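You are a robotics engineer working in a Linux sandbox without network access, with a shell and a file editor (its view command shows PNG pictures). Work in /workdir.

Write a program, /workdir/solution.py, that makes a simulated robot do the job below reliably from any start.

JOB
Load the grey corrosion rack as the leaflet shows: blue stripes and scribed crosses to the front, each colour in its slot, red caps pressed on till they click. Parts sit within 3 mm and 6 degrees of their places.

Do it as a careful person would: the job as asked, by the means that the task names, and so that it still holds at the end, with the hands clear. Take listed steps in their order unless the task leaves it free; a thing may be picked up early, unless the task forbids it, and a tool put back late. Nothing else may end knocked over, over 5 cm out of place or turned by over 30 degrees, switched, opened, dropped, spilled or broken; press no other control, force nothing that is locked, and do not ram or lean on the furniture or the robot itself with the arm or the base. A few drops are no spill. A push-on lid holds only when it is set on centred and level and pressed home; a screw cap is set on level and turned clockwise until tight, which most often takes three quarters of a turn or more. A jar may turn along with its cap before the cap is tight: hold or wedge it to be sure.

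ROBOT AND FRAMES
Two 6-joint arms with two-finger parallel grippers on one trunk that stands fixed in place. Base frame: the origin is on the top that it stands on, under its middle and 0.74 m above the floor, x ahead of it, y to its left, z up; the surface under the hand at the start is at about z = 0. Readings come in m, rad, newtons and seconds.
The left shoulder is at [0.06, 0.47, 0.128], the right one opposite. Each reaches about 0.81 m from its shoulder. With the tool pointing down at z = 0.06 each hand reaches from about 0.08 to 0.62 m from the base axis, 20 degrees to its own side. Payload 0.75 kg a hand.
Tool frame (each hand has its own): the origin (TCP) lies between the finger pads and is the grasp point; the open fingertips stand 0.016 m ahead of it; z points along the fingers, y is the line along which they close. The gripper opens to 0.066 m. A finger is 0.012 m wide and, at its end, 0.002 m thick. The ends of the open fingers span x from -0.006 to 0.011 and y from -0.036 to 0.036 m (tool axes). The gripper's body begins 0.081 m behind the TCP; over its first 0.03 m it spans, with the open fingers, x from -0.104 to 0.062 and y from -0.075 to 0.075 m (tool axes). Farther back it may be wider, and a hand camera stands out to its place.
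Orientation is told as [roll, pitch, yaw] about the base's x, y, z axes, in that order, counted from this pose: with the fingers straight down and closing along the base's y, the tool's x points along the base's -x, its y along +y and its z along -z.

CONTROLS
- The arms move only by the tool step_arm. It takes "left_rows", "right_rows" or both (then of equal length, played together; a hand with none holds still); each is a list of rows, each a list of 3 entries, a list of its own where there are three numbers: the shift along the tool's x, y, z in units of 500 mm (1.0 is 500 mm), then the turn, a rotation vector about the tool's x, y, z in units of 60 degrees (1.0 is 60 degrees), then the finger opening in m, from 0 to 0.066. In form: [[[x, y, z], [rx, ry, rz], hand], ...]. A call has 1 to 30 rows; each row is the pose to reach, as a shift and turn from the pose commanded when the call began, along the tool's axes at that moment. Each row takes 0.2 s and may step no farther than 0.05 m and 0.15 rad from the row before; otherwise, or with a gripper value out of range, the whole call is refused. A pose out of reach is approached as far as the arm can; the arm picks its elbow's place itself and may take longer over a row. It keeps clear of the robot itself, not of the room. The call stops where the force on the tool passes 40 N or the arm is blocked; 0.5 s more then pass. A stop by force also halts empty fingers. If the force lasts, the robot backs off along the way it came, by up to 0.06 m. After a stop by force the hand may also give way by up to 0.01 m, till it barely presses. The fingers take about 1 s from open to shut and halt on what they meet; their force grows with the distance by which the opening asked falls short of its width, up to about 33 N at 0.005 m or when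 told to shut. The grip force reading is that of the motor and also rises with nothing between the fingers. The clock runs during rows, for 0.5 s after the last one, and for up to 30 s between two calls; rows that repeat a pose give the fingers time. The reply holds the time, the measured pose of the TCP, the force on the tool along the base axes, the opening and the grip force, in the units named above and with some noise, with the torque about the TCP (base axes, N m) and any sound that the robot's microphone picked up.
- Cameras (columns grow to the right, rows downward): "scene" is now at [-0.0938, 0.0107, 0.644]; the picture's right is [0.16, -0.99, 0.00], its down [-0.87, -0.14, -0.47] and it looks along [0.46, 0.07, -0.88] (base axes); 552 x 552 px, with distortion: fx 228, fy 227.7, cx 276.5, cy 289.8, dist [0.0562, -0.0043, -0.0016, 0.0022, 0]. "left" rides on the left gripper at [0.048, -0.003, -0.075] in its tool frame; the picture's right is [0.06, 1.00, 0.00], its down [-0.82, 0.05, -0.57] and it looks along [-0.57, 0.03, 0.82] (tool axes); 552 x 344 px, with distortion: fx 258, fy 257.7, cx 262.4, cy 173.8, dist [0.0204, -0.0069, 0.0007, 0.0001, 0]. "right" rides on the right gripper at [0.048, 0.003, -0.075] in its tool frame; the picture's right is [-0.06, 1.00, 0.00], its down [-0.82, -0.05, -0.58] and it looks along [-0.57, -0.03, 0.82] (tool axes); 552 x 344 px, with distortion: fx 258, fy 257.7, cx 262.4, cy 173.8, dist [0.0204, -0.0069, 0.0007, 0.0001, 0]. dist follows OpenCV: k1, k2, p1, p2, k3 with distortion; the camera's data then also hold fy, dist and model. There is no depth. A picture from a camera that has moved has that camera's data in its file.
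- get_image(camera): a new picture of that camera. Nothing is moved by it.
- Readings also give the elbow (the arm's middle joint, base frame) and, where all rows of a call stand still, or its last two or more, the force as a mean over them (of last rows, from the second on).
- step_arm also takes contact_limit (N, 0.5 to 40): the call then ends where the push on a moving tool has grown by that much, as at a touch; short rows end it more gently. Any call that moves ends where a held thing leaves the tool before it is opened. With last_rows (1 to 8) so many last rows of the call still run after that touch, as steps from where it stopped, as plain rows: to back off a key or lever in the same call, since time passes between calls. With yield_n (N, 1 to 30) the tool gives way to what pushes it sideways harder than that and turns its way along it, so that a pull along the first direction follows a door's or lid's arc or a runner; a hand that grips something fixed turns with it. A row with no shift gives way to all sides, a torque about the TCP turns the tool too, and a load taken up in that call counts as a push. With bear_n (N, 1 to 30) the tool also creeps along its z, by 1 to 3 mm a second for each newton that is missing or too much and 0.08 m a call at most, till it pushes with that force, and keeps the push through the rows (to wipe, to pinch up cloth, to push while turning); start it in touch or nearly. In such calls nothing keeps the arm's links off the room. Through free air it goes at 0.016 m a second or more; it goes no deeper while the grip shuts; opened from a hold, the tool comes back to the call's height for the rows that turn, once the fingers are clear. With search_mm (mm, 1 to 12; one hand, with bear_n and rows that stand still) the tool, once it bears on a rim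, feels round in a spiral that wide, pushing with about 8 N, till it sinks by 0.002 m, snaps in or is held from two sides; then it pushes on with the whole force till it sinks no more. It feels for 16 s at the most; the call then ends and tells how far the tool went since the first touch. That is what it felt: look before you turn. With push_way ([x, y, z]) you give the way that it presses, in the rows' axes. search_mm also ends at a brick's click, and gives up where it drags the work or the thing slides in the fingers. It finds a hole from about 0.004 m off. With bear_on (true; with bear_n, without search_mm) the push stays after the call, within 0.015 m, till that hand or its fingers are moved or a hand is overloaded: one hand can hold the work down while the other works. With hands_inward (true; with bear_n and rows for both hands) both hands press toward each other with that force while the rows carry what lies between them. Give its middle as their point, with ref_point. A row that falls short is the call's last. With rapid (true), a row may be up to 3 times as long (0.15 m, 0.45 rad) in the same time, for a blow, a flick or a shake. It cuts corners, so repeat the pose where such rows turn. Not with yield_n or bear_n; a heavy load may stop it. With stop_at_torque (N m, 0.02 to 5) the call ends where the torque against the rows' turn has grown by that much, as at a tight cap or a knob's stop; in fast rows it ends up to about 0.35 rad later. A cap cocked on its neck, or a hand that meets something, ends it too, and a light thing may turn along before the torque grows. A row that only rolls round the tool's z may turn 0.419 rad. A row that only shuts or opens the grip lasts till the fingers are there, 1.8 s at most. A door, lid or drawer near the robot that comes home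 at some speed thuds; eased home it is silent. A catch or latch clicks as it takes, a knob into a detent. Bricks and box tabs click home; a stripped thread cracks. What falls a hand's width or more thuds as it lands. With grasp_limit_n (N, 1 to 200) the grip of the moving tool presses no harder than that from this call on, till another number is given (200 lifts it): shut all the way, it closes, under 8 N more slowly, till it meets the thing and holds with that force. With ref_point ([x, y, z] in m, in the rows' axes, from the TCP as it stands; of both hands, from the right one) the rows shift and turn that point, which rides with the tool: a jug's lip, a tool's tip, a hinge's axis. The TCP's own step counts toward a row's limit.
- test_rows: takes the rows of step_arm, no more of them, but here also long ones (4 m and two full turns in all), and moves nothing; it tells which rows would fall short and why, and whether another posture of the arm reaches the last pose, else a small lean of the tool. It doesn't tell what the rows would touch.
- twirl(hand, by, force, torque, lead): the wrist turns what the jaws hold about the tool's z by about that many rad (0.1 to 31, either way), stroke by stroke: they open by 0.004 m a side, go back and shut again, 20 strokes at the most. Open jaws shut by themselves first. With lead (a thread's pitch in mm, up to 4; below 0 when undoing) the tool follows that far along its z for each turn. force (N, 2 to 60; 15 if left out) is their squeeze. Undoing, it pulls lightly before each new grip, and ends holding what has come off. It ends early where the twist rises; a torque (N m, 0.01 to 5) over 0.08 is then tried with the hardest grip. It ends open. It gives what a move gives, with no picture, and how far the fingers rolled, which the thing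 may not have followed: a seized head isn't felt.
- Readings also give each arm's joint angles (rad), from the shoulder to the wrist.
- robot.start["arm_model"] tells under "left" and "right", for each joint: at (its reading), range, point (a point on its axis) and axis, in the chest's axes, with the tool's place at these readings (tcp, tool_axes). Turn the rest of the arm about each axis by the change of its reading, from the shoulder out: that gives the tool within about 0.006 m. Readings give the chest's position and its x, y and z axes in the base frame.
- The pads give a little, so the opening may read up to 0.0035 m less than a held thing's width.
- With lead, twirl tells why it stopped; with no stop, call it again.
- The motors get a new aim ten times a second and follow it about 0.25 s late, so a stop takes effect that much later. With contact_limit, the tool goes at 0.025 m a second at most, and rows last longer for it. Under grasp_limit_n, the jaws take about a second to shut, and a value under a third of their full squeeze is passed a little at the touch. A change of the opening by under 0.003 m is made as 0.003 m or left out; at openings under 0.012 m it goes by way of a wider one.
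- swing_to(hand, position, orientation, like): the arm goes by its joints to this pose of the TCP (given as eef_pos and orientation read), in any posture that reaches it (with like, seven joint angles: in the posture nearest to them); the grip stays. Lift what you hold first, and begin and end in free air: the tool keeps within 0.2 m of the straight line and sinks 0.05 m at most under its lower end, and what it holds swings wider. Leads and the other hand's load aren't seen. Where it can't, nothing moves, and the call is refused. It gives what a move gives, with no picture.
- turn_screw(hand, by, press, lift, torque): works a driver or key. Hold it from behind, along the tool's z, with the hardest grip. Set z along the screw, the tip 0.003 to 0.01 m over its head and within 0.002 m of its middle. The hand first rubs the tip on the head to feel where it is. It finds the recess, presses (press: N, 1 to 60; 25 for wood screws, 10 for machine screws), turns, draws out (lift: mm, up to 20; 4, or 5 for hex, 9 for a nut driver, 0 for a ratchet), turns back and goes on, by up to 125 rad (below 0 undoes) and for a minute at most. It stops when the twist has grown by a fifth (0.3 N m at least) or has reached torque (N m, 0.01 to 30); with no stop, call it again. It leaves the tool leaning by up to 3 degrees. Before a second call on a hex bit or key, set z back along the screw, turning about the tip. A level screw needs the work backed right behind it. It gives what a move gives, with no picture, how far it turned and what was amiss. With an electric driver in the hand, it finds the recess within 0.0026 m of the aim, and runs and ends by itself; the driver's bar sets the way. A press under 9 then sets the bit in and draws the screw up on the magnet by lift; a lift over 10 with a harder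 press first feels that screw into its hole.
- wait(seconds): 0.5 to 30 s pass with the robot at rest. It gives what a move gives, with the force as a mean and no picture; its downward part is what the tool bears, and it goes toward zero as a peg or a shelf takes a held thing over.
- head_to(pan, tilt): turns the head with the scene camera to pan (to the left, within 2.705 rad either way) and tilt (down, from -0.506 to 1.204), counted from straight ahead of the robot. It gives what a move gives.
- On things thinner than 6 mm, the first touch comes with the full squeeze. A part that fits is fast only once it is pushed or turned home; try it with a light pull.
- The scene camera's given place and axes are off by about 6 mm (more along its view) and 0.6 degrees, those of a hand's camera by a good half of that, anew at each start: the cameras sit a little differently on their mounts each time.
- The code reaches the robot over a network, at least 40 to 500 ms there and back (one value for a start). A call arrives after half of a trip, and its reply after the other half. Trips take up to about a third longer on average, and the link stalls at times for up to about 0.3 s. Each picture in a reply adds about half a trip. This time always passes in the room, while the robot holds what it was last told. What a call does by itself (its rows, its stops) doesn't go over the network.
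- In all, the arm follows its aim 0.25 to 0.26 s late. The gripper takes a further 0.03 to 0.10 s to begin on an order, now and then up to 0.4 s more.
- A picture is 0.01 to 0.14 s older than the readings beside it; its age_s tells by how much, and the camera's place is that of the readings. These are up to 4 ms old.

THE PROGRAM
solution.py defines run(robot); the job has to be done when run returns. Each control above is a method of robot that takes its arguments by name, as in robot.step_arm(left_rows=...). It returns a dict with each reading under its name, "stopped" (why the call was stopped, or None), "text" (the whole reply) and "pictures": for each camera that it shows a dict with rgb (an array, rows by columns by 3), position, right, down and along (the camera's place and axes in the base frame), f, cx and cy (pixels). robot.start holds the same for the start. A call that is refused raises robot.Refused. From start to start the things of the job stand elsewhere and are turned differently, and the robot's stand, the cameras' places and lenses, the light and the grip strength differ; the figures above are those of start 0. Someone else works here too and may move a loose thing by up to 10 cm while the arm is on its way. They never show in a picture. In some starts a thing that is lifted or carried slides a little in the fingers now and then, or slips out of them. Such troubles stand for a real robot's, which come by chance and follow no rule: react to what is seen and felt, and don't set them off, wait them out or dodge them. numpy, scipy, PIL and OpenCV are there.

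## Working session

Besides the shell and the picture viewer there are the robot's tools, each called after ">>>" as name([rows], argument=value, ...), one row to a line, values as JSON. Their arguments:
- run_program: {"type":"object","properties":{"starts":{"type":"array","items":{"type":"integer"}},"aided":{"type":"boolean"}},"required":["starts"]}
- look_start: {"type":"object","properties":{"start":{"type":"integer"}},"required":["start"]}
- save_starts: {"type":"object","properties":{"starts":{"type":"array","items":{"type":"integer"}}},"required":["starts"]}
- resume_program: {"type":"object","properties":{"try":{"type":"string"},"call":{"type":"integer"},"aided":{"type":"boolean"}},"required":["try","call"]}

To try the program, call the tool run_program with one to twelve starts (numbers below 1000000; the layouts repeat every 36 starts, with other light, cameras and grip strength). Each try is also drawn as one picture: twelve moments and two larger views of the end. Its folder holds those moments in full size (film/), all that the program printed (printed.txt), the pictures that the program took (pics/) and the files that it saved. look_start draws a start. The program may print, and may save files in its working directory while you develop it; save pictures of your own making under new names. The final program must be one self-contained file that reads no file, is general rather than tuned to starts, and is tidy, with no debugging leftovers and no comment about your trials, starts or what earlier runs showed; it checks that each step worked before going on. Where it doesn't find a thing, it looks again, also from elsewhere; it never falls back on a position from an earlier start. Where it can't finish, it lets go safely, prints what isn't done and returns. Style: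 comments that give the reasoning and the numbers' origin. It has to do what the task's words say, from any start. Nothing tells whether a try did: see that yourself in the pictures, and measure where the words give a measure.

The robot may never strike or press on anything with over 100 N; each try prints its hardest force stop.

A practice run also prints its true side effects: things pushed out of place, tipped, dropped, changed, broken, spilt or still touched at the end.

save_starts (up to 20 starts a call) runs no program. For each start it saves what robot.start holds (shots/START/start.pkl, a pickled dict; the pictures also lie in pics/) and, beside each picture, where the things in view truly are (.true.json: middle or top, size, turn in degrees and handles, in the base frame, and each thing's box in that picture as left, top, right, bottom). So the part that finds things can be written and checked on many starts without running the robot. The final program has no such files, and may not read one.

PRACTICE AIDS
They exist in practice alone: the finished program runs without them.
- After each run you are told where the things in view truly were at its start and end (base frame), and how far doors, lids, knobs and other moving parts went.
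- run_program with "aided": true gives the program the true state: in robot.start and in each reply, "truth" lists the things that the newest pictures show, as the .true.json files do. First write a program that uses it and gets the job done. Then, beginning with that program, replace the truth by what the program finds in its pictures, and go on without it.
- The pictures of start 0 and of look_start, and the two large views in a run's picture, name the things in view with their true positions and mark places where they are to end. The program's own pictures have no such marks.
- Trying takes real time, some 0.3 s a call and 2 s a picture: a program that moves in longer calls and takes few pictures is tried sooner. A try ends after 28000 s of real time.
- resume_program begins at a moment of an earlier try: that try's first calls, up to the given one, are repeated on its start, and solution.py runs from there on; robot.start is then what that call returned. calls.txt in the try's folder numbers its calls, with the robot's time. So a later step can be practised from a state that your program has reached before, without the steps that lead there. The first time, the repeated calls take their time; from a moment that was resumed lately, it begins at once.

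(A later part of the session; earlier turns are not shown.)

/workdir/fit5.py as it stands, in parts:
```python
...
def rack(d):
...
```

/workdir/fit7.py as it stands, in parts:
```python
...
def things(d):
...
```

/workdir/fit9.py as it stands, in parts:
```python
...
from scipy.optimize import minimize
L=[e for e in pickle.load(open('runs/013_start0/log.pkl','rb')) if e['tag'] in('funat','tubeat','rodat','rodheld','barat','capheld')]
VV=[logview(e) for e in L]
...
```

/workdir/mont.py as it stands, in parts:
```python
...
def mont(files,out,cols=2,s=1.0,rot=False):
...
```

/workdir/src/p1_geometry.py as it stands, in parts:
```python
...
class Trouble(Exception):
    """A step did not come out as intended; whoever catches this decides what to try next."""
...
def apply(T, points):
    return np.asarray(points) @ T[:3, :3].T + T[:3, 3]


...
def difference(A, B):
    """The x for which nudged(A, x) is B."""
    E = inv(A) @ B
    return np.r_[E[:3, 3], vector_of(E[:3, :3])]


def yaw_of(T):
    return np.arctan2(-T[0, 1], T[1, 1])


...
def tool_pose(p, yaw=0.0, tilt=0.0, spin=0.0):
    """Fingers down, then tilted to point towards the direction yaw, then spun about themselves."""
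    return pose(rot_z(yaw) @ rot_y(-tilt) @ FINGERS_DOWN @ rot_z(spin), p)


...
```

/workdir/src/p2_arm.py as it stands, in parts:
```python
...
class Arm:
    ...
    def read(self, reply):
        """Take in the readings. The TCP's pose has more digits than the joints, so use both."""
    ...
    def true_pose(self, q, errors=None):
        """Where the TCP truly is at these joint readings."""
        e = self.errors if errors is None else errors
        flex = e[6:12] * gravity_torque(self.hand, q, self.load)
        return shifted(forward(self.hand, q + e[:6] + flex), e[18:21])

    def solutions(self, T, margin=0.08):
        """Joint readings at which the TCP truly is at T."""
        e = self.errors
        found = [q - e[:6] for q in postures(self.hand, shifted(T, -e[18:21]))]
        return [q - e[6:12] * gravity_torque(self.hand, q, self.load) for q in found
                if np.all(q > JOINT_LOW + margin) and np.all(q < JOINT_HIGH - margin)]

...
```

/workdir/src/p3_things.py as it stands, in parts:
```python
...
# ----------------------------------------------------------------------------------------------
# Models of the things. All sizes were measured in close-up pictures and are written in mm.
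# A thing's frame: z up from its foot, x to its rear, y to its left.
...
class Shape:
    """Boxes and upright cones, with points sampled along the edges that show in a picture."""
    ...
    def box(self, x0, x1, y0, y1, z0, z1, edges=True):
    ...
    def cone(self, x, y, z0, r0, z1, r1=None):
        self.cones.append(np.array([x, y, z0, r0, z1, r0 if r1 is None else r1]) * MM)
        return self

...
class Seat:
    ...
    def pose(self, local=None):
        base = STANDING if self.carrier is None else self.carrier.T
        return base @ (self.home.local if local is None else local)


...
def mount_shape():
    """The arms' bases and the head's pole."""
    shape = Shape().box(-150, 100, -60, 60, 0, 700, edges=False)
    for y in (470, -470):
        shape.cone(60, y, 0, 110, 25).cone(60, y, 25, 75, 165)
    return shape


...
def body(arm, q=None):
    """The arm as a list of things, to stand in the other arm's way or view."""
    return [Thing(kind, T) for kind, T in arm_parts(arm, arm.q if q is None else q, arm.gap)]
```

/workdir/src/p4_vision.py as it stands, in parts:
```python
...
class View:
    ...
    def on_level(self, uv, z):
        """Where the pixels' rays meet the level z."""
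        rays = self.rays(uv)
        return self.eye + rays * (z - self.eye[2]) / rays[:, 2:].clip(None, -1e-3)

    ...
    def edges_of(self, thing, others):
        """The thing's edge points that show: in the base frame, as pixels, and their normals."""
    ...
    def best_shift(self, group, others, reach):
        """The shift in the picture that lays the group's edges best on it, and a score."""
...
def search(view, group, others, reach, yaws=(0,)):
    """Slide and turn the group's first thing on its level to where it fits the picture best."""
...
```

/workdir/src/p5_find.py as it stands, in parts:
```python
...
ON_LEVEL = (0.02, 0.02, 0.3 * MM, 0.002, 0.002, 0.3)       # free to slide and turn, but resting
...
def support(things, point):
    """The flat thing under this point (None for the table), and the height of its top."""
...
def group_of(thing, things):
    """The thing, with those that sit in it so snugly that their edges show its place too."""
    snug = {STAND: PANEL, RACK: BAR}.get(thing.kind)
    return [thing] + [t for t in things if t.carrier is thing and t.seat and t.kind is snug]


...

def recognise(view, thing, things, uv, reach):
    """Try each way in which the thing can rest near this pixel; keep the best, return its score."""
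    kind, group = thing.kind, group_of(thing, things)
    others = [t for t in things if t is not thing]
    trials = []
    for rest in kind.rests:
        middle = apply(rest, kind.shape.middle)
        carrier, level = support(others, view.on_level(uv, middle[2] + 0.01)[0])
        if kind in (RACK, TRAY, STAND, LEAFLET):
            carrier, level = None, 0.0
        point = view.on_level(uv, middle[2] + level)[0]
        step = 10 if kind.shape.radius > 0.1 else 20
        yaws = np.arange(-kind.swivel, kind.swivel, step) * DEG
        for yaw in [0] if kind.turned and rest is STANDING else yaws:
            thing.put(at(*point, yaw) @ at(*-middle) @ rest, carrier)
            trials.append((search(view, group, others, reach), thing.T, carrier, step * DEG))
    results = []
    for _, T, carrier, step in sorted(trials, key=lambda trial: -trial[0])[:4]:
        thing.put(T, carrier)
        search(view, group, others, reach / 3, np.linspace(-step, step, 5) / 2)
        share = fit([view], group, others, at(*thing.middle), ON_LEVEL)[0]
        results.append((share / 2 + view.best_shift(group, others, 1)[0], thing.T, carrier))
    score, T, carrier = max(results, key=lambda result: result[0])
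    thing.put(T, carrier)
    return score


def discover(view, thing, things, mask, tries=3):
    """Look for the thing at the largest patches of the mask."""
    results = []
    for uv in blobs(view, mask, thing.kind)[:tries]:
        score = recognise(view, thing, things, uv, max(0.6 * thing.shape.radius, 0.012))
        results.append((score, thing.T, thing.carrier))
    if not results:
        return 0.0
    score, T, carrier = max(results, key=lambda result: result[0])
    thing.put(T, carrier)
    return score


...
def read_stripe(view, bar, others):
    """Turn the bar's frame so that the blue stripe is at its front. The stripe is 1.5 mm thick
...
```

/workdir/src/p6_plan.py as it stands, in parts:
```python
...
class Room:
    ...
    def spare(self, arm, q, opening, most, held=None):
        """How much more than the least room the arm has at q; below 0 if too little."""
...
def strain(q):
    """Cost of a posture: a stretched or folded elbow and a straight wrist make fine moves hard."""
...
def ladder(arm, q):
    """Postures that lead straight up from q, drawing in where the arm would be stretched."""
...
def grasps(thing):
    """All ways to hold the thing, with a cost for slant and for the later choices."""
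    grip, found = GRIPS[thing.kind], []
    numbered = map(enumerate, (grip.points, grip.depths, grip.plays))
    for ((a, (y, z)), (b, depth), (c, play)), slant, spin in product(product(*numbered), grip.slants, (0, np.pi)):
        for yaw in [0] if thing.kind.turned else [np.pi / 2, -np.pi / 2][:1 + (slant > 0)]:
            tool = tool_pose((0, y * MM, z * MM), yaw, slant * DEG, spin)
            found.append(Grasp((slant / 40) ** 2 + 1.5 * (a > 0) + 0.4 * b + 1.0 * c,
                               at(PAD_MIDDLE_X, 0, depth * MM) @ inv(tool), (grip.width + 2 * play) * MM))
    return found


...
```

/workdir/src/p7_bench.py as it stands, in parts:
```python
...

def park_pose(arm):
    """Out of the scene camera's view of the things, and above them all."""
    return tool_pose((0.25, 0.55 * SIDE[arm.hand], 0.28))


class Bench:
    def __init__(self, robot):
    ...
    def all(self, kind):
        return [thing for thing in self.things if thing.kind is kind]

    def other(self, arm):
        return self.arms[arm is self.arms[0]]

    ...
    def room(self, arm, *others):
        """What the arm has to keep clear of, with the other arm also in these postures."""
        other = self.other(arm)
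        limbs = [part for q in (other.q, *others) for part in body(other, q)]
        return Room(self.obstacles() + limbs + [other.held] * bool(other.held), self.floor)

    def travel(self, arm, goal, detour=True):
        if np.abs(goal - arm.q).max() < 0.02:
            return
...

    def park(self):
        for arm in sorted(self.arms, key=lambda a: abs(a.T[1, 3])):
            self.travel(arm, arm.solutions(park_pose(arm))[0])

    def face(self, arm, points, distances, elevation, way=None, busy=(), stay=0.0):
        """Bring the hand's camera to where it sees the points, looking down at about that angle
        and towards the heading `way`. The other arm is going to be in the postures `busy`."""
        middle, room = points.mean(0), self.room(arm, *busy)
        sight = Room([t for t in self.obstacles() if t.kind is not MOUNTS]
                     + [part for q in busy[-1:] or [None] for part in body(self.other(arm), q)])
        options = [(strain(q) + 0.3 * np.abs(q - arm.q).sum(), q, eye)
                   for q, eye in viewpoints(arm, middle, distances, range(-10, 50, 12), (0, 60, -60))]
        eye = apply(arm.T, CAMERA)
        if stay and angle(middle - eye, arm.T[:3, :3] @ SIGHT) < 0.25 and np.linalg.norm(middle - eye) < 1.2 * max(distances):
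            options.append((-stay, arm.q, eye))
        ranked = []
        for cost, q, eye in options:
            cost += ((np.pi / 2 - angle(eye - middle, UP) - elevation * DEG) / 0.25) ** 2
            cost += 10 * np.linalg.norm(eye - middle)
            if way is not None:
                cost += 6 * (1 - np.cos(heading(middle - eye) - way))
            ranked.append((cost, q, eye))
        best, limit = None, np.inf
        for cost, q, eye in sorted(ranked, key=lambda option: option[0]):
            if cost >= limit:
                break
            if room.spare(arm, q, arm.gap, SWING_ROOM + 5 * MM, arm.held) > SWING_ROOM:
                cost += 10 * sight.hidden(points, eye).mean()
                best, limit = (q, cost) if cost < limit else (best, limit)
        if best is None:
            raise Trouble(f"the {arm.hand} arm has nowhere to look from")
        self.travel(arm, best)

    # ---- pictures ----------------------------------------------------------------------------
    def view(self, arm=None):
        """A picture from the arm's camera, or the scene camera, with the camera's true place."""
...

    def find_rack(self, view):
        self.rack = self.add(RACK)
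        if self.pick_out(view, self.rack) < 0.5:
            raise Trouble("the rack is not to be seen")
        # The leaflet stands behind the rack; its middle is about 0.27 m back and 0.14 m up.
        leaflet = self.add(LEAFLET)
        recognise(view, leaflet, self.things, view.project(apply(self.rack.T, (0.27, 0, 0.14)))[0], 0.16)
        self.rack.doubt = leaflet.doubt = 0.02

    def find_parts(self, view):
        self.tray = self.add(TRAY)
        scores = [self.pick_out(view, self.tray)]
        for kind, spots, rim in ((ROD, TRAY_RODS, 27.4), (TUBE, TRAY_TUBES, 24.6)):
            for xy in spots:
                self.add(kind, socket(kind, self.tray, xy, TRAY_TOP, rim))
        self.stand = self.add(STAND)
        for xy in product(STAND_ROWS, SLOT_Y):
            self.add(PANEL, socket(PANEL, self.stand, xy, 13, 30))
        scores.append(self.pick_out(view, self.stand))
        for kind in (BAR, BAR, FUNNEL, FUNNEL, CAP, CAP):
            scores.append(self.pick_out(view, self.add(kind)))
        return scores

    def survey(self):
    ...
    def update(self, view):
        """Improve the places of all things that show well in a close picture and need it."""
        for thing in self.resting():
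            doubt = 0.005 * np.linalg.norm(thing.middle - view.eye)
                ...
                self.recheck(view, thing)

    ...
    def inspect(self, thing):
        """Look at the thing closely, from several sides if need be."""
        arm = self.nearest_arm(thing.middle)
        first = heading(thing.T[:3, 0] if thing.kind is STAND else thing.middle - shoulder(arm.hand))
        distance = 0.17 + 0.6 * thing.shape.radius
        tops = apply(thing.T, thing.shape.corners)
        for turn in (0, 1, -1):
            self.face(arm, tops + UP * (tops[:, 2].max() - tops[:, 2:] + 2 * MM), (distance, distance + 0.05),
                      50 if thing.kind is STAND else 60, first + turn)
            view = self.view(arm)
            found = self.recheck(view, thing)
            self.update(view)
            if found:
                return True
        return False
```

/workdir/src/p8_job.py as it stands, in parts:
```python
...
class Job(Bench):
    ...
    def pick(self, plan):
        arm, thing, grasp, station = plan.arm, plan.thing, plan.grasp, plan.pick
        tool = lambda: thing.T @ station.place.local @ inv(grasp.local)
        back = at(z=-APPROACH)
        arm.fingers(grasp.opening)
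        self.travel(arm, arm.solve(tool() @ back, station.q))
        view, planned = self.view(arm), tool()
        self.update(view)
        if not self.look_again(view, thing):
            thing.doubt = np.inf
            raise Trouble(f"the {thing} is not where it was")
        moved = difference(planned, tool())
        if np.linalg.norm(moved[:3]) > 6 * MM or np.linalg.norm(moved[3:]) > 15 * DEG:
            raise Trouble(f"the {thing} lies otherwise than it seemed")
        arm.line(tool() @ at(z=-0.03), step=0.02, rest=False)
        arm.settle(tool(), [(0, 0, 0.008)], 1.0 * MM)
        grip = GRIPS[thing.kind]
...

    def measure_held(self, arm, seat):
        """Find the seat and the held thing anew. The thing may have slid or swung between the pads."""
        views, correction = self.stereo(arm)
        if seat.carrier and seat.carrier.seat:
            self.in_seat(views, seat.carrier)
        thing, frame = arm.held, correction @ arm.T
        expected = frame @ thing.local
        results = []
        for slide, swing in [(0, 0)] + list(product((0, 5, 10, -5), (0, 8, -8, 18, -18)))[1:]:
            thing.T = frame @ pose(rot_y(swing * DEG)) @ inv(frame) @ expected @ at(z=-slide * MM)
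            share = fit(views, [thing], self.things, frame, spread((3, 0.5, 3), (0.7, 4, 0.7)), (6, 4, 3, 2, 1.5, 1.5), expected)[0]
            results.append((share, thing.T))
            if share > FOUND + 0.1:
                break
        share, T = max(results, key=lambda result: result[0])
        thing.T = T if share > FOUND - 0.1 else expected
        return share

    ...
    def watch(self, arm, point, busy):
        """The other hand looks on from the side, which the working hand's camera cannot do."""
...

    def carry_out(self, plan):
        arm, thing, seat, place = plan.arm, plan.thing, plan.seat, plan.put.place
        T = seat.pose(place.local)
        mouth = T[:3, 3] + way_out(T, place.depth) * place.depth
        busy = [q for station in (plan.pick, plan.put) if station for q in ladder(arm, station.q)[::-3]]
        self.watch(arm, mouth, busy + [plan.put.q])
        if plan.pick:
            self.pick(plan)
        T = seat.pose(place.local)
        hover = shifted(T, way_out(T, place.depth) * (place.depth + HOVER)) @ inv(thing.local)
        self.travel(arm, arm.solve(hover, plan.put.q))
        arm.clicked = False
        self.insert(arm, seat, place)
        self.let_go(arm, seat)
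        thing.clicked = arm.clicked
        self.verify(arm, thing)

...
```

```bash
cd /workdir && cat > dev.py <<'E'
"""Development harness: call log, trace, overlays, checkpoints, replay."""
import sys,os,pickle,time,traceback,glob,io
os.environ.setdefault('OMP_NUM_THREADS','1'); os.environ.setdefault('OPENBLAS_NUM_THREADS','1')
import numpy as np, cv2
cv2.setNumThreads(1)
np.set_printoptions(precision=1,suppress=True,linewidth=190)
def load_core(path):
    import types
    m=types.ModuleType('core'); sys.modules['core']=m; exec(compile(open(path).read(),path,'exec'),m.__dict__); return m
def pack(r):
    r=dict(r); r['pictures']={k:{**p,'rgb':cv2.imencode('.png',p['rgb'],[cv2.IMWRITE_PNG_COMPRESSION,1])[1]} for k,p in (r.get('pictures') or {}).items()}; return r
def unpack(r):
    r=dict(r); r['pictures']={k:{**p,'rgb':cv2.imdecode(p['rgb'],1)} for k,p in r['pictures'].items()}; return r
def read_log(d):
    f=open(d+'/log.pkl','rb'); L=[]
    while 1:
        try: L.append(pickle.load(f))
        except Exception: return L
class Logged:
    def __init__(s,robot):
        s.r=robot; s.start=robot.start; s.Refused=robot.Refused; s.f=open('log.pkl','wb'); s.n=0; s.clock=0; s.real={}
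        pickle.dump(('start',{},pack(robot.start)),s.f)
    def __getattr__(s,name):
        def call(**k):
            t=time.time(); s.n+=1
            try: r=getattr(s.r,name)(**k)
            except s.Refused as e: pickle.dump((name,k,str(e)),s.f); s.f.flush(); T('REFUSED',name,str(e)[:200]); raise
            a=s.real.setdefault(name,[0,0,0]); a[0]+=1; a[1]+=time.time()-t; a[2]+=r.get('clock',s.clock)-s.clock; s.clock=r.get('clock',s.clock)
            pickle.dump((name,k,pack(r)),s.f); s.f.flush()
            if r.get('stopped') or r.get('heard'): T('  !!',name,r.get('stopped'),r.get('heard'))
            return r
        return call
class End(BaseException): pass
class Replay:
    class Refused(Exception): pass
    def __init__(s,d,n=0): s.L=read_log(d); s.n=n; s.start=unpack(s.L[0][2]); s.clock=0; s.real={}
    def __getattr__(s,name):
        def call(**k):
            s.n+=1
            if s.n>=len(s.L) or s.L[s.n][0]!=name or s.L[s.n][1].get('camera')!=k.get('camera'): raise End(f'{s.n} wanted {name} {k.get("camera")}')
            r=s.L[s.n][2]
            if isinstance(r,str): raise s.Refused(r)
            s.clock=r.get('clock',s.clock); return unpack(r)
        return call
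G={'out':sys.stdout,'robot':None,'views':[],'ov':'ov'}
def T(*a):
    r=G['robot']; print(f'{r.n if r else 0:4d} {r.clock if r else 0:4.0f}',*a,file=G['out'],flush=True)
def kinds(C): return {k.name+str(i):k for i,k in enumerate([C.RACK,C.TRAY,C.STAND,C.LEAFLET,C.BAR,C.ROD,C.CAP,C.TUBE,C.FUNNEL,C.PANEL,C.MOUNTS])}
def save(C,obj,path,robot):
    ids={id(k):n for n,k in kinds(C).items()}; ids.update({id(k.shape):'s'+n for n,k in kinds(C).items()}); ids[id(robot)]='robot'
    class P(pickle.Pickler):
        def persistent_id(s,o): return ids.get(id(o))
    with open(path,'wb') as f: P(f).dump(obj)
def load(C,path,robot=None):
    K=kinds(C); K.update({'s'+n:k.shape for n,k in list(K.items())}); K['robot']=robot
    class U(pickle.Unpickler):
        def persistent_load(s,i): return K[i]
    return U(open(path,'rb')).load()
def draw(v,things,s=2,rot=None,only=None):
    im=cv2.resize(v.rgb[...,::-1].clip(0,255).astype(np.uint8),None,fx=s,fy=s,interpolation=cv2.INTER_CUBIC)
    for t in (only or things):
        for u in np.round((v.edges_of(t,things)[1]+.5)*s-.5).astype(int): im[u[1]:u[1]+1+(s>2),u[0]:u[0]+1+(s>2)]=(0,255,0)
    return np.ascontiguousarray(im[::-1,::-1]) if (v.height<400 if rot is None else rot) else im
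def mmdeg(x): return np.r_[x[:3]*1e3,x[3:]*57.3]
def instrument(C,robot,ck=True,fits=True):
    G['robot']=robot; os.makedirs(G['ov'],exist_ok=True)
    fit0=C.fit
    def fit(views,group,others,frame,*a,**k):
        T0=group[0].T; r=fit0(views,group,others,frame,*a,**k)
        if fits and not G.get('quiet'): T(f'      fit {group[0]} {len(views)}v {r[0]:.2f}',mmdeg(C.difference(frame,group[0].T@C.inv(T0)@frame)))
        return r
    C.fit=fit
    def wrap(cls,name,pre=None,post=None):
        if not hasattr(cls,name): return
        f=getattr(cls,name)
        def g(*a,**k):
            if pre: pre(*a,**k)
            t=time.process_time()
            try: r=f(*a,**k)
            except Exception as e:
                if post: post(e,time.process_time()-t,*a,**k)
                raise
            if post: post(r,time.process_time()-t,*a,**k)
            return r
        setattr(cls,name,g)
    def q0(*a,**k): G['quiet']=1
    def q1(r,t,v,th,*a,**k): G['quiet']=0; T(f'      recognise {th} {r:.2f}',th.T[:3,3]*1e3,th.T[:3,2])
    wrap(C,'recognise',q0,q1)
    def flush(job,tag):
        for n,v in G['views']:
            im=draw(v,job.things); cv2.putText(im,f'{n} {tag}',(4,22),0,.8,(0,255,255),2); cv2.imwrite(f'{G["ov"]}/{n:04d}.jpg',im,[1,88])
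        G['views'].clear()
    G['flush']=flush
    def seen(r,t,job,*a,**k):
        if not isinstance(r,Exception): G['views'].append((robot.n,r))
    wrap(C.Bench,'view',None,seen)
    def quiet(name):
        def post(r,t,job,*a,**k):
            T(f'   {name}',*[x for x in a if isinstance(x,C.Thing)],'->',f'{r:.2f}' if isinstance(r,float) else r,f'cpu {t:.1f}'); flush(job,name)
        return post
    for n in ('look_again','measure_held','verify','inspect','find_parts','find_rack','relocate','review'): wrap(C.Job,n,None,quiet(n))
    def adj(r,t,job,*a):
        T('   adjust rms',np.sqrt((r**2).mean(1)),'rack',job.rack.T[:2,3]*1e3,f'{C.yaw_of(job.rack.T)*57.3:.1f} cpu {t:.1f}')
        for arm in job.arms: T('      ',arm.errors*1e3)
    wrap(C.Bench,'adjust',None,adj)
    def trav(job,arm,*a,**k):
        if job.floor and len(G['views'])and G['views'][-1][1].mount is not None:
            keep=[x for x in G['views'] if x[1].mount is None]; G['views'][:]=[x for x in G['views'] if x[1].mount is not None]; flush(job,'cal'); G['views'][:]=keep
    wrap(C.Bench,'travel',trav)
    def chk(job,*a,**k):
        if ck:
            for arm in job.arms: arm.reply={k:v for k,v in arm.reply.items() if k!='pictures'}
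            save(C,(job,a),f'ck{robot.n:04d}.pkl',robot)
    def co(job,p): chk(job,p); T('MOVE',describe(C,p))
    wrap(C.Job,'carry_out',co); wrap(C.Job,'press',lambda j,c:(chk(j,c),T('PRESS')),quiet('press'))
    wrap(C.Job,'choose',None,lambda r,t,*a:T(f'   choose cpu {t:.1f}',r if isinstance(r,Exception) else ''))
    wrap(C.Job,'survey',None,lambda r,t,job:(chk(job),flush(job,'survey'),T(f'survey cpu {t:.1f}',mmdeg(job.scene_error))))
    def ln(r,t,arm,X,step=0,point=(0,0,0),**k): T('        line',(C.apply(arm.T,point)-C.apply(X,point))*1e3,f'{np.linalg.norm(C.difference(arm.T,X)[3:])*1e3:.0f}mrad gap {arm.gap*1e3:.1f}','' if k.get('rest',1) else '~')
    wrap(C.Arm,'line',None,ln)
    wrap(C.Arm,'fingers',None,lambda r,t,arm,o,**k:T(f'        fingers {o*1e3:.0f} -> {arm.gap*1e3:.1f}'))
def describe(C,p):
    g=p.grasp.local; e=p.put.place.local
    return f'{p.arm.hand} {p.thing} {(p.thing.T[:3,3]*1e3).round()} -> {(p.seat.pose()[:3,3]*1e3).round()} cost {p.cost:.1f} (g{p.grasp.cost:.1f} pick {p.pick.cost if p.pick else 0:.1f} put {p.put.cost:.1f}) slant {np.degrees(np.arccos(np.clip(-g[2,2],-1,1))):.0f} cam {"low" if g[0,2]<0 else "high"} open {p.grasp.opening*1e3:.0f} depth {p.put.place.depth*1e3:.0f}'
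def main(robot,script):
    C=load_core('core.py' if os.path.exists('core.py') else '/workdir/core.py'); r=Logged(robot); G['out']=open('trace.txt','w'); instrument(C,r); t=time.time()
    out=sys.stdout
    def pr(*a,**k): T('PRINT',*a); print(*a,file=out)
    C.print=pr
    try: script(C,r)
    except Exception: T(traceback.format_exc()); print(traceback.format_exc()[-600:])
    T(f'done real {time.time()-t:.0f} cpu {time.process_time():.0f}',{k:np.round(v).tolist() for k,v in r.real.items()})
def start_no(): return int(os.getcwd().split('start')[-1])
E
cat > build.py <<'E'
import glob,re,sys
out=''
for f in sorted(glob.glob('/workdir/src/p*.py')):
    s=re.sub(r'^from p\d\w+ import \*\n+','',open(f).read()); out+=s.rstrip('\n')+'\n\n\n'
open(sys.argv[1] if sys.argv[1:] else '/workdir/core.py','w').write(out.rstrip('\n')+'\n')
E
cat > tp.py <<'E'
"""Offline planning test on saved start pictures with an ideal arm (no close looks)."""
from dev import *
C=load_core('core.py')
class Fake:
    n=0;clock=0
    class Refused(Exception): pass
    def __init__(s,k):
        s.start=pickle.load(open(f'shots/{k}/start.pkl','rb')); s.pic=s.start; s.swings=0; s.rows=0
        if os.path.exists(f'runs/008_start{k}/scene.pkl'): s.pic=pickle.load(open(f'runs/008_start{k}/scene.pkl','rb'))
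    def get_image(s,camera): return s.pic
def ideal(arm,q): arm.q=q; arm.T=arm.true_pose(q); arm.aim=q
def swing(arm,q): arm.robot.swings+=1; ideal(arm,q)
def follow(arm,p,**k): arm.robot.rows+=len(p); ideal(arm,p[-1])
C.Arm.swing=swing; C.Arm.follow=follow
def fingers(arm,o,**k): arm.gap=o if o else (C.GRIPS[G['k']].width-.7)*1e-3
C.Arm.fingers=fingers; C.Arm.relax=lambda a:None
J=C.Job; J.look_again=lambda *a:True; J.update=lambda *a:None; J.measure_held=lambda *a:1.; J.verify=lambda *a:None; J.press=lambda *a:None
co=J.carry_out
def carry(j,p):
    G['k']=p.thing.kind; G['log'].append(f'{p.thing.kind.name[:3]}{p.arm.hand[0].upper()}{p.cost:.0f}')
    if V: print(describe(C,p))
    co(j,p)
J.carry_out=carry
V='-v' in sys.argv; ims=[]
for k in [int(a) for a in sys.argv[1:] if a[0]!='-']:
    r=Fake(k); j=C.Job(r); t=time.process_time(); G['log']=[]
    if r.pic is not r.start: j.park()
    v=j.view(); j.find_rack(v); sc=j.find_parts(v); j.floor=0; j.view=lambda *a:None
    ims.append(draw(v,j.things)[250:750,100:1050])
    for t_ in j.things: t_.doubt=.001 if t_.kind is not C.LEAFLET else .008
    for p,c in zip(j.all(C.PANEL),'black black yellow yellow red red green green'.split()): p.colour=c
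    for b in j.all(C.BAR): C.read_stripe(v,b,j.things)
    j.park(); t1=time.process_time()
    for st in ('rods','caps','tubes','funnels','bars','panels'):
        try: getattr(j,'load_'+st)()
        except Exception as e:
            G['log'].append(f'[{st}: {e!r}]')
            if V: traceback.print_exc()
            for a in j.arms:
                if a.held: j.things.remove(a.held); a.held=None
    print(k,f'min score {min(sc):.1f}',*G['log'],f'cpu {t1-t:.0f}+{time.process_time()-t1:.0f} swings {r.swings} rows {r.rows}',flush=True)
if '-p' in sys.argv:
    from mont import mont; mont(ims,'v/a.png',4,.45)
E
python build.py && timeout 550 python tp.py 0 -v
```

```text
Traceback (most recent call last):
  File "/workdir/tp.py", line 28, in <module>
    v=j.view(); j.find_rack(v); sc=j.find_parts(v); j.floor=0; j.view=lambda *a:None
                ~~~~~~~~~~~^^^
  File "core.py", line 1491, in find_rack
    raise Trouble("the rack is not to be seen")
core.Trouble: the rack is not to be seen
```

```bash
cd /workdir && python - <<'E'
def sub(f,a,b):
    s=open(f).read(); assert s.count(a)==1,(f,a,s.count(a)); open(f,'w').write(s.replace(a,b))
sub('/workdir/src/p3_things.py',"""    shape = Shape().box(-150, 100, -60, 60, 0, 700, edges=False)
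""","""    shape = Shape().cone(40, 0, 0, 60, 100).box(-150, 50, -30, 30, 100, 350, edges=False)
""")
E
python build.py && timeout 550 python tp.py 0 -v
```

```text
right rod [ 182. -246.   10.] -> [449. 132.  23.] cost 2.3 (g1.3 pick 0.0 put 1.0) slant 45 cam high open 30 depth 26
right rod [ 177. -296.   10.] -> [450.  62.  23.] cost 1.2 (g0.6 pick 0.0 put 0.6) slant 30 cam high open 30 depth 26
left cap [ 187. -148.   10.] -> [449. 132. 104.] cost 3.7 (g1.4 pick 2.3 put 0.0) slant 30 cam low open 29 depth 12
right cap [ 184. -196.   10.] -> [450.  62. 104.] cost 3.2 (g1.4 pick 1.0 put 0.8) slant 30 cam high open 29 depth 12
left tube [ 350. -188.   10.] -> [447. 209.  23.] cost 2.5 (g1.3 pick 1.0 put 0.2) slant 45 cam low open 42 depth 28
left bar [445. 468.   0.] -> [373.  95.  23.] cost 2.7 (g0.4 pick 0.4 put 1.9) slant 0 cam high open 49 depth 29
left bar [445. 468.   0.] -> [307.  94.  23.] cost 1.0 (g0.4 pick 0.4 put 0.3) slant 0 cam high open 49 depth 29
left red panel [253. 442.  13.] -> [373.   5.  28.] cost 0.5 (g0.2 pick 0.2 put 0.1) slant 20 cam low open 28 depth 15
left black panel [312. 466.  13.] -> [371.  65.  28.] cost 0.4 (g0.1 pick 0.1 put 0.3) slant 10 cam low open 28 depth 15
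left green panel [300. 331.  13.] -> [370. 125.  28.] cost 0.3 (g0.0 pick 0.0 put 0.3) slant 0 cam high open 28 depth 15
left yellow panel [359. 355.  13.] -> [369. 185.  28.] cost 0.1 (g0.0 pick 0.0 put 0.0) slant 0 cam high open 28 depth 15
left green panel [276. 386.  13.] -> [307.   4.  28.] cost 0.1 (g0.1 pick 0.1 put 0.0) slant 10 cam low open 28 depth 15
left yellow panel [336. 411.  13.] -> [305.  64.  28.] cost 0.1 (g0.0 pick 0.0 put 0.0) slant 0 cam high open 28 depth 15
left red panel [230. 497.  13.] -> [304. 124.  28.] cost 0.1 (g0.0 pick 0.1 put 0.0) slant 0 cam high open 28 depth 15
left black panel [289. 522.  13.] -> [303. 184.  28.] cost 0.1 (g0.0 pick 0.1 put 0.0) slant 0 cam high open 28 depth 15
0 min score 0.8 rodR2 rodR1 capL4 capR3 tubL3 [tubes: Trouble('the right arm has nowhere to look from')] [funnels: AttributeError("'Job' object has no attribute 'tubes'")] barL3 barL1 panL0 panL0 panL0 panL0 panL0 panL0 panL0 panL0 cpu 5+17 swings 42 rows 575Traceback (most recent call last):
  File "/workdir/tp.py", line 35, in <module>
    try: getattr(j,'load_'+st)()
         ~~~~~~~~~~~~~~~~~~~~~^^
  File "core.py", line 1851, in load_tubes
    self.tubes = self.fill([socket(TUBE, self.rack, xy, RACK_TOP, 50.8) for xy in TUBE_SEATS], self.tray)
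                 ~~~~~~~~~^^^^^^^^^^^^^^^^^^^^^^^^^^^^^^^^^^^^^^^^^^^^^^^^^^^^^^^^^^^^^^^^^^^^^^^^^^^^^^^
  File "core.py", line 1839, in fill
    self.carry_out(self.choose(seat, seats[k + 1:]))
    ~~~~~~~~~~~~~~^^^^^^^^^^^^^^^^^^^^^^^^^^^^^^^^^^
  File "/workdir/tp.py", line 22, in carry
    co(j,p)
    ~~^^^^^
  File "core.py", line 1733, in carry_out
    self.watch(arm, mouth, busy + [plan.put.q])
    ~~~~~~~~~~^^^^^^^^^^^^^^^^^^^^^^^^^^^^^^^^^
  File "core.py", line 1726, in watch
    self.face(self.other(arm), points, (0.27, 0.32), 35, busy=busy, stay=2.0)
    ~~~~~~~~~^^^^^^^^^^^^^^^^^^^^^^^^^^^^^^^^^^^^^^^^^^^^^^^^^^^^^^^^^^^^^^^^
  File "core.py", line 1354, in face
    raise Trouble(f"the {arm.hand} arm has nowhere to look from")
core.Trouble: the right arm has nowhere to look from
Traceback (most recent call last):
  File "/workdir/tp.py", line 35, in <module>
    try: getattr(j,'load_'+st)()
         ~~~~~~~~~~~~~~~~~~~~~^^
  File "core.py", line 1854, in load_funnels
    self.fill([funnel_seat(tube) for tube in self.tubes], self.tray)
                                             ^^^^^^^^^^
AttributeError: 'Job' object has no attribute 'tubes'
```

```bash
cd /workdir && wc -l src/*.py core.py && python - <<'E'
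from dev import *
C=load_core('core.py')
class R: start=pickle.load(open('shots/0/start.pkl','rb'))
a=C.Arm(R,'right')
for spin in (0,np.pi):
  for yaw in (.6,.8,1.,1.2,1.4):
    for q in a.solutions(C.tool_pose((.449,.132,.087),yaw,np.pi/4,spin)): print(spin,yaw,q.round(2).tolist(),C.strain(q))
E
```

```text
   169 src/p1_geometry.py
   134 src/p2_arm.py
   357 src/p3_things.py
   228 src/p4_vision.py
   138 src/p5_find.py
   230 src/p6_plan.py
   331 src/p7_bench.py
   282 src/p8_job.py
  1862 core.py
  3731 total
0 0.6 [1.09, 1.04, 0.53, -0.44, 0.9, 0.65] inf
0 0.6 [1.09, 1.04, 0.53, 2.7, -0.9, -2.5] inf
0 0.8 [1.04, 0.96, 0.69, -0.26, 0.74, 0.37] 1.0686343475921225
0 0.8 [1.04, 0.96, 0.69, 2.88, -0.74, -2.77] 2.6845556014860126
0 1.0 [1.0, 0.93, 0.74, 0.0, 0.69, -0.01] 0.7770019453517912
0 1.2 [0.95, 0.96, 0.69, 0.26, 0.74, -0.38] 1.087865979679029
0 1.2 [0.95, 0.96, 0.69, -2.88, -0.74, 2.76] 2.6945068590252657
0 1.4 [0.9, 1.04, 0.52, 0.44, 0.9, -0.65] inf
0 1.4 [0.9, 1.04, 0.52, -2.7, -0.9, 2.49] inf
3.141592653589793 0.6 [1.09, 1.04, 0.53, -0.44, 0.9, -2.5] inf
3.141592653589793 0.6 [1.09, 1.04, 0.53, 2.7, -0.9, 0.65] inf
3.141592653589793 0.8 [1.04, 0.96, 0.69, -0.26, 0.74, -2.77] 1.4467620221071704
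3.141592653589793 0.8 [1.04, 0.96, 0.69, 2.88, -0.74, 0.37] 2.306427926970964
3.141592653589793 1.2 [0.95, 0.96, 0.69, 0.26, 0.74, 2.76] 1.4629441508250107
3.141592653589793 1.2 [0.95, 0.96, 0.69, -2.88, -0.74, -0.38] 2.319428687879284
3.141592653589793 1.4 [0.9, 1.04, 0.52, 0.44, 0.9, 2.49] inf
3.141592653589793 1.4 [0.9, 1.04, 0.52, -2.7, -0.9, -0.65] inf
```

```bash
cd /workdir && python - <<'E'
def sub(f,a,b):
    s=open(f).read(); assert s.count(a)==1,(f,a,s.count(a)); open(f,'w').write(s.replace(a,b))
f='/workdir/src/p8_job.py'
sub(f,'''        self.watch(arm, mouth, busy + [plan.put.q])
''','''        watching = self.watch(arm, mouth, busy + [plan.put.q])
''')
sub(f,'''        arm.clicked = False
        self.insert''','''        if not watching:
            self.watch(arm, mouth, [plan.put.q])
        arm.clicked = False
        self.insert''')
sub(f,'''        self.face(self.other(arm), points, (0.27, 0.32), 35, busy=busy, stay=2.0)
''','''        other = self.other(arm)
        if self.face(other, points, (0.27, 0.33), 35, busy=busy, stay=2.0):
            return True
        self.park(other)
        return False
''')
f='/workdir/src/p7_bench.py'
sub(f,'''        if best is None:
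            raise Trouble(f"the {arm.hand} arm has nowhere to look from")
        self.travel(arm, best)
''','''        if best is not None:
            self.travel(arm, best)
        return best is not None
''')
sub(f,'''    def park(self):
        for arm in sorted(self.arms, key=lambda a: abs(a.T[1, 3])):
            self.travel(arm, arm.solutions(park_pose(arm))[0])
''','''    def park(self, *arms):
        """Out of the scene camera's view of the things, and above them all."""
        for arm in arms or sorted(self.arms, key=lambda a: -a.T[1, 3] * SIDE[a.hand]):
            self.travel(arm, arm.solutions(tool_pose((0.25, 0.55 * SIDE[arm.hand], 0.28)))[0])
''')
sub(f,'''def park_pose(arm):
    """Out of the scene camera's view of the things, and above them all."""
    return tool_pose((0.25, 0.55 * SIDE[arm.hand], 0.28))


''','')
sub(f,"self.travel(arm, arm.solutions(park_pose(arm))[0])","self.park(arm)")
sub(f,'''            self.face(arm, tops + UP * (tops[:, 2].max() - tops[:, 2:] + 2 * MM), (distance, distance + 0.05),
                      50 if thing.kind is STAND else 60, first + turn)
''','''            if not self.face(arm, tops + UP * (tops[:, 2].max() - tops[:, 2:] + 2 * MM), (distance, distance + 0.05),
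                             50 if thing.kind is STAND else 60, first + turn):
                continue
''')
sub('/workdir/dev.py',''' depth {p.put.place.depth*1e3:.0f}\'''',''' depth {p.put.place.depth*1e3:.0f} q {p.pick.q if p.pick else 0} {p.put.q}\'''')
E
python build.py && timeout 550 python tp.py 0 -v | head -9
```

```text
right rod [ 182. -246.   10.] -> [449. 132.  23.] cost 2.3 (g1.3 pick 0.0 put 1.0) slant 45 cam high open 30 depth 26 q [ 1.2  0.3  1.9 -0.2  1.7 -0.2] [ 1.   0.9  0.8 -0.3  0.7 -2.8]
right rod [ 177. -296.   10.] -> [450.  62.  23.] cost 1.2 (g0.6 pick 0.0 put 0.6) slant 30 cam high open 30 depth 26 q [1.  0.  2.2 0.  1.5 0. ] [0.9 0.8 0.9 0.1 0.9 3. ]
left cap [ 187. -148.   10.] -> [449. 132. 104.] cost 3.7 (g1.4 pick 2.3 put 0.0) slant 30 cam low open 29 depth 12 q [-1.4  0.8  1.1  0.3  0.8 -0.5] [-0.7  0.2  1.7 -0.   0.7  0.1]
right cap [ 184. -196.   10.] -> [450.  62. 104.] cost 3.2 (g1.4 pick 1.0 put 0.8) slant 30 cam high open 29 depth 12 q [ 1.5  0.2  2.2 -0.6  1.1 -0.9] [0.9 0.8 0.8 0.1 1.  3. ]
left tube [ 350. -188.   10.] -> [447. 209.  23.] cost 2.5 (g1.3 pick 1.0 put 0.2) slant 45 cam low open 42 depth 28 q [-1.2  0.9  0.7  0.   0.7 -0. ] [-0.4  0.1  2.  -1.   0.5  1.4]
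right tube [ 341. -283.   10.] -> [452. -15.  23.] cost 0.5 (g0.1 pick 0.0 put 0.4) slant 15 cam low open 42 depth 28 q [ 0.6 -0.1  2.2  0.   0.8 -0.2] [ 0.9  0.8  0.8 -0.   1.3  0.1]
left funnel [ 236. -156.   10.] -> [447. 209.  85.] cost 0.6 (g0.6 pick 0.1 put 0.0) slant 30 cam low open 66 depth 38 q [-1.3  0.8  0.9  0.1  0.9 -0.1] [-0.6  0.1  1.8  0.1  0.7 -0.2]
right funnel [ 597. -379.    4.] -> [451. -15.  85.] cost 0.8 (g0.6 pick 0.3 put 0.0) slant 30 cam low open 66 depth 38 q [ 0.5  0.4  1.9 -1.   0.6 -1.5] [ 0.9  0.5  1.1 -0.   1.   0.1]
left bar [445. 468.   0.] -> [373.  95.  23.] cost 2.7 (g0.4 pick 0.4 put 1.9) slant 0 cam high open 49 depth 29 q [-0.   0.3  1.9  0.   0.9  1.6] [-0.9  0.6  1.4  0.   1.2  0.7]
```

```bash
cd /workdir && sed -i 's|(slant / 40) \*\* 2 + 1.5 \* (a > 0)|(slant / 40) ** 2 + 0.4 * (spin * slant > 0) + 1.5 * (a > 0)|' src/p6_plan.py && python build.py && timeout 550 python tp.py 0 1 -p
```

```text
0 min score 0.8 rodR2 rodR1 capL4 capR3 tubL3 tubR1 funL1 funR1 barL3 barL1 panL2 panL0 panL1 panL2 panL0 panL0 panL0 panL0 cpu 7+17 swings 56 rows 738
1 min score 0.9 rodR1 rodR0 capR3 capR7 tubR2 tubR0 [tubes: Trouble('the right arm has no free way')] [funnels: AttributeError("'Job' object has no attribute 'tubes'")] barL3 [bars: Trouble('the right arm has no free way')] [panels: AttributeError("'Job' object has no attribute 'bars'")] cpu 5+8 swings 17 rows 193
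```

View /workdir/v/a.png

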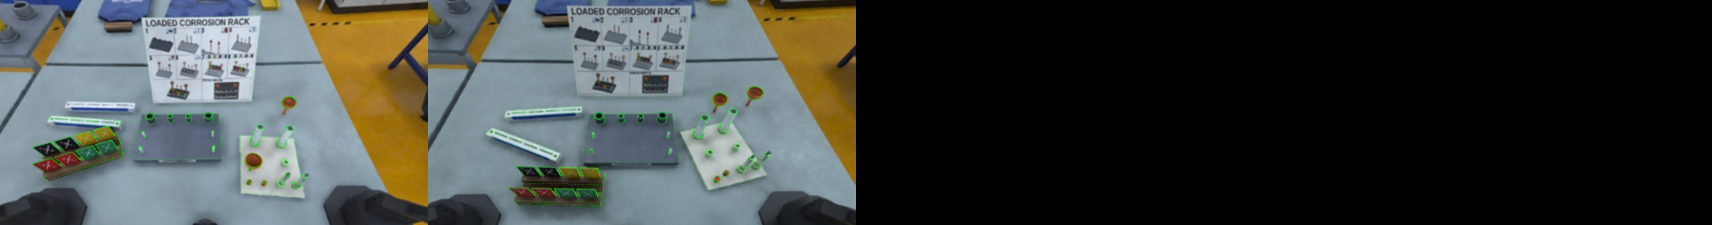

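```bash
cd /workdir && python - <<'E'
def sub(f,a,b):
    s=open(f).read(); assert s.count(a)==1,(f,a,s.count(a)); open(f,'w').write(s.replace(a,b))
f='/workdir/src/p5_find.py'
s=open(f).read()
a=s.index('def recognise'); b=s.index('def discover')
s=s[:a]+'''def recognise(view, thing, things, uv, reach):
    """Try each way in which the thing can rest near this pixel; keep the best, return its score."""
    kind, group = thing.kind, group_of(thing, things)
    others = [t for t in things if t is not thing]
    step, results = (10 if kind.shape.radius > 0.1 else 20) * DEG, []
    for rest in kind.rests:
        middle = apply(rest, kind.shape.middle)
        carrier, level = support(others, view.on_level(uv, middle[2] + 0.01)[0])
        if kind in (RACK, TRAY, STAND, LEAFLET):
            carrier, level = None, 0.0
        point = view.on_level(uv, middle[2] + level)[0]
        upright, trials = kind.turned and abs(rest[2, 2]) > 0.9, []
        for yaw in [0] if upright else np.arange(-kind.swivel * DEG, kind.swivel * DEG, step):
            thing.put(at(*point, yaw) @ at(*-middle) @ rest, carrier)
            trials.append((search(view, group, others, reach), thing.T))
        for _, T in sorted(trials, key=lambda trial: -trial[0])[:4]:
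            thing.put(T, carrier)
            search(view, group, others, reach / 3, [0] if upright else np.linspace(-step, step, 5) / 2)
            score = fit([view], group, others, at(*thing.middle), ON_LEVEL)[0] / 2
            score += view.best_shift(group, others, 1)[0]
            # From afar, a standing funnel looks much like one that lies a little farther off.
            results.append((score * (1.15 if upright and kind is FUNNEL else 1), thing.T, carrier))
    score, T, carrier = max(results, key=lambda result: result[0])
    thing.put(T, carrier)
    return score


'''+s[b:]
open(f,'w').write(s)
s=open('/workdir/tp.py').read()
s=s.replace("V='-v'","""tr=J.travel
def travel(j,arm,goal,detour=True):
    try: tr(j,arm,goal,detour)
    except C.Trouble:
        if V and not detour:
            room=j.room(arm)
            for q0 in (arm.q,goal):
                L=C.ladder(arm,q0); print('  NOWAY',q0,arm.true_pose(q0)[:3,3]*1e3,[(round(arm.true_pose(q)[2,3]*1e3),round(room.spare(arm,q,arm.gap,.03,arm.held)*1e3)) for q in L])
        raise
J.travel=travel
V='-v'""")
open('/workdir/tp.py','w').write(s)
E
python build.py && timeout 550 python tp.py 1 -v 2>&1 | grep -v '^  *[~^F]\|^    ' | head -12
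```

```text
Traceback (most recent call last):
core.Trouble: the right arm has no free way
Traceback (most recent call last):
AttributeError: 'Job' object has no attribute 'tubes'
Traceback (most recent call last):
core.Trouble: the right arm has no free way
Traceback (most recent call last):
AttributeError: 'Job' object has no attribute 'bars'
right rod [ 239. -341.   10.] -> [437.  40.  23.] cost 0.8 (g0.6 pick 0.2 put 0.0) slant 30 cam low open 30 depth 26 q [ 1.1 -0.4  2.6 -0.7  0.9  1.7] [ 0.9  0.7  1.   0.1  0.9 -0.2]
right rod [ 252. -389.   10.] -> [438. -30.  23.] cost 0.2 (g0.1 pick 0.0 put 0.0) slant 15 cam low open 30 depth 26 q [ 0.4 -0.5  2.6  0.1  0.8 -0.2] [ 0.9  0.7  1.  -0.   1.2  0.1]
right cap [ 227. -291.   10.] -> [438.  40. 104.] cost 2.5 (g1.4 pick 1.2 put 0.0) slant 30 cam low open 29 depth 12 q [ 0.4 -0.2  2.6  0.8  0.8 -2. ] [ 0.9  0.7  1.   0.1  1.  -0.2]
right cap [ 200. -255.   17.] -> [438. -30. 104.] cost 6.5 (g4.3 pick 2.2 put 0.0) slant 75 cam low open 29 depth 12 q [ 0.7 -0.1  2.4  0.3  0.9  1.2] [ 0.9  0.4  2.   0.2 -0.5 -0.1]
```

```bash
cd /workdir && timeout 550 python tp.py 1 -v 2>/dev/null | tail -n +5 | cut -c1-260
```

```text
right tube [ 377. -229.   10.] -> [437. 117.  23.] cost 2.4 (g1.3 pick 0.3 put 0.8) slant 45 cam low open 42 depth 28 q [ 1.   0.3  1.8 -0.8  1.3  2.1] [ 1.   0.8  0.9  0.1  0.7 -0.1]
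right tube [ 402. -322.   10.] -> [ 439. -107.   23.] cost 0.0 (g0.0 pick 0.0 put 0.0) slant 0 cam high open 42 depth 28 q [ 0.4  0.1  1.8  0.   1.1 -0.1] [ 0.8  0.6  1.   0.   1.5 -0. ]
  NOWAY [ 1.   0.6  1.1  0.1  0.6 -0.1] [415.9  79.9 150.7] [(151, 17), (176, 4), (201, -11), (226, -12), (251, -1), (276, 11), (301, 8), (326, 15), (351, 23), (376, 30)]
  NOWAY [ 0.4 -0.5  1.8 -0.2  1.4 -0.1] [ 330. -390.  328.] [(328, 30), (353, 30), (378, 30)]
left bar [481. 327.   0.] -> [362.   5.  23.] cost 2.8 (g0.4 pick 0.3 put 2.1) slant 0 cam high open 49 depth 29 q [-0.3  0.5  1.6  0.   1.1  1.1] [-1.   0.8  0.9 -0.   1.4  0.6]
  NOWAY [ 1.   0.6  1.1  0.1  0.6 -0.1] [415.9  79.9 150.7] [(151, 17), (176, 4), (201, -11), (226, -12), (251, -1), (276, 11), (301, 8), (326, 15), (351, 23), (376, 30)]
  NOWAY [ 0.4 -0.5  1.8 -0.2  1.4 -0.1] [ 330. -390.  328.] [(328, 30), (353, 30), (378, 30)]
1 min score 0.9 rodR1 rodR0 capR3 capR7 tubR2 tubR0 [tubes: Trouble('the right arm has no free way')] [funnels: AttributeError("'Job' object has no attribute 'tubes'")] barL3 [bars: Trouble('the right arm has no free way')] [panels: AttributeError("'Job' objec
```

```bash
cd /workdir && python - <<'E'
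def sub(f,a,b):
    s=open(f).read(); assert s.count(a)==1,(f,a,s.count(a)); open(f,'w').write(s.replace(a,b))
f='/workdir/src/p7_bench.py'
sub(f,'''        middle, room = points.mean(0), self.room(arm, *busy)
''','''        other = self.other(arm)
        middle, room = points.mean(0), self.room(arm, *ladder(other, other.q)[::-3], *busy)
''')
sub(f,"for part in body(self.other(arm), q)])","for part in body(other, q)])")
E
python build.py && cat > solution.py <<'E'
import sys; sys.path[:0]=['/workdir']
import dev
STEPS={0:'rods caps',1:'tubes funnels',2:'bars panels',3:'bars rods'}
def script(C,robot):
    j=C.Job(robot); j.survey()
    for s in STEPS[dev.start_no()].split(): getattr(j,'load_'+s)()
def run(robot): dev.main(robot,script)
E
(nohup python tp.py $(seq 1 35) > v/tp.txt 2>&1 &)
```

```text
(no output)
```

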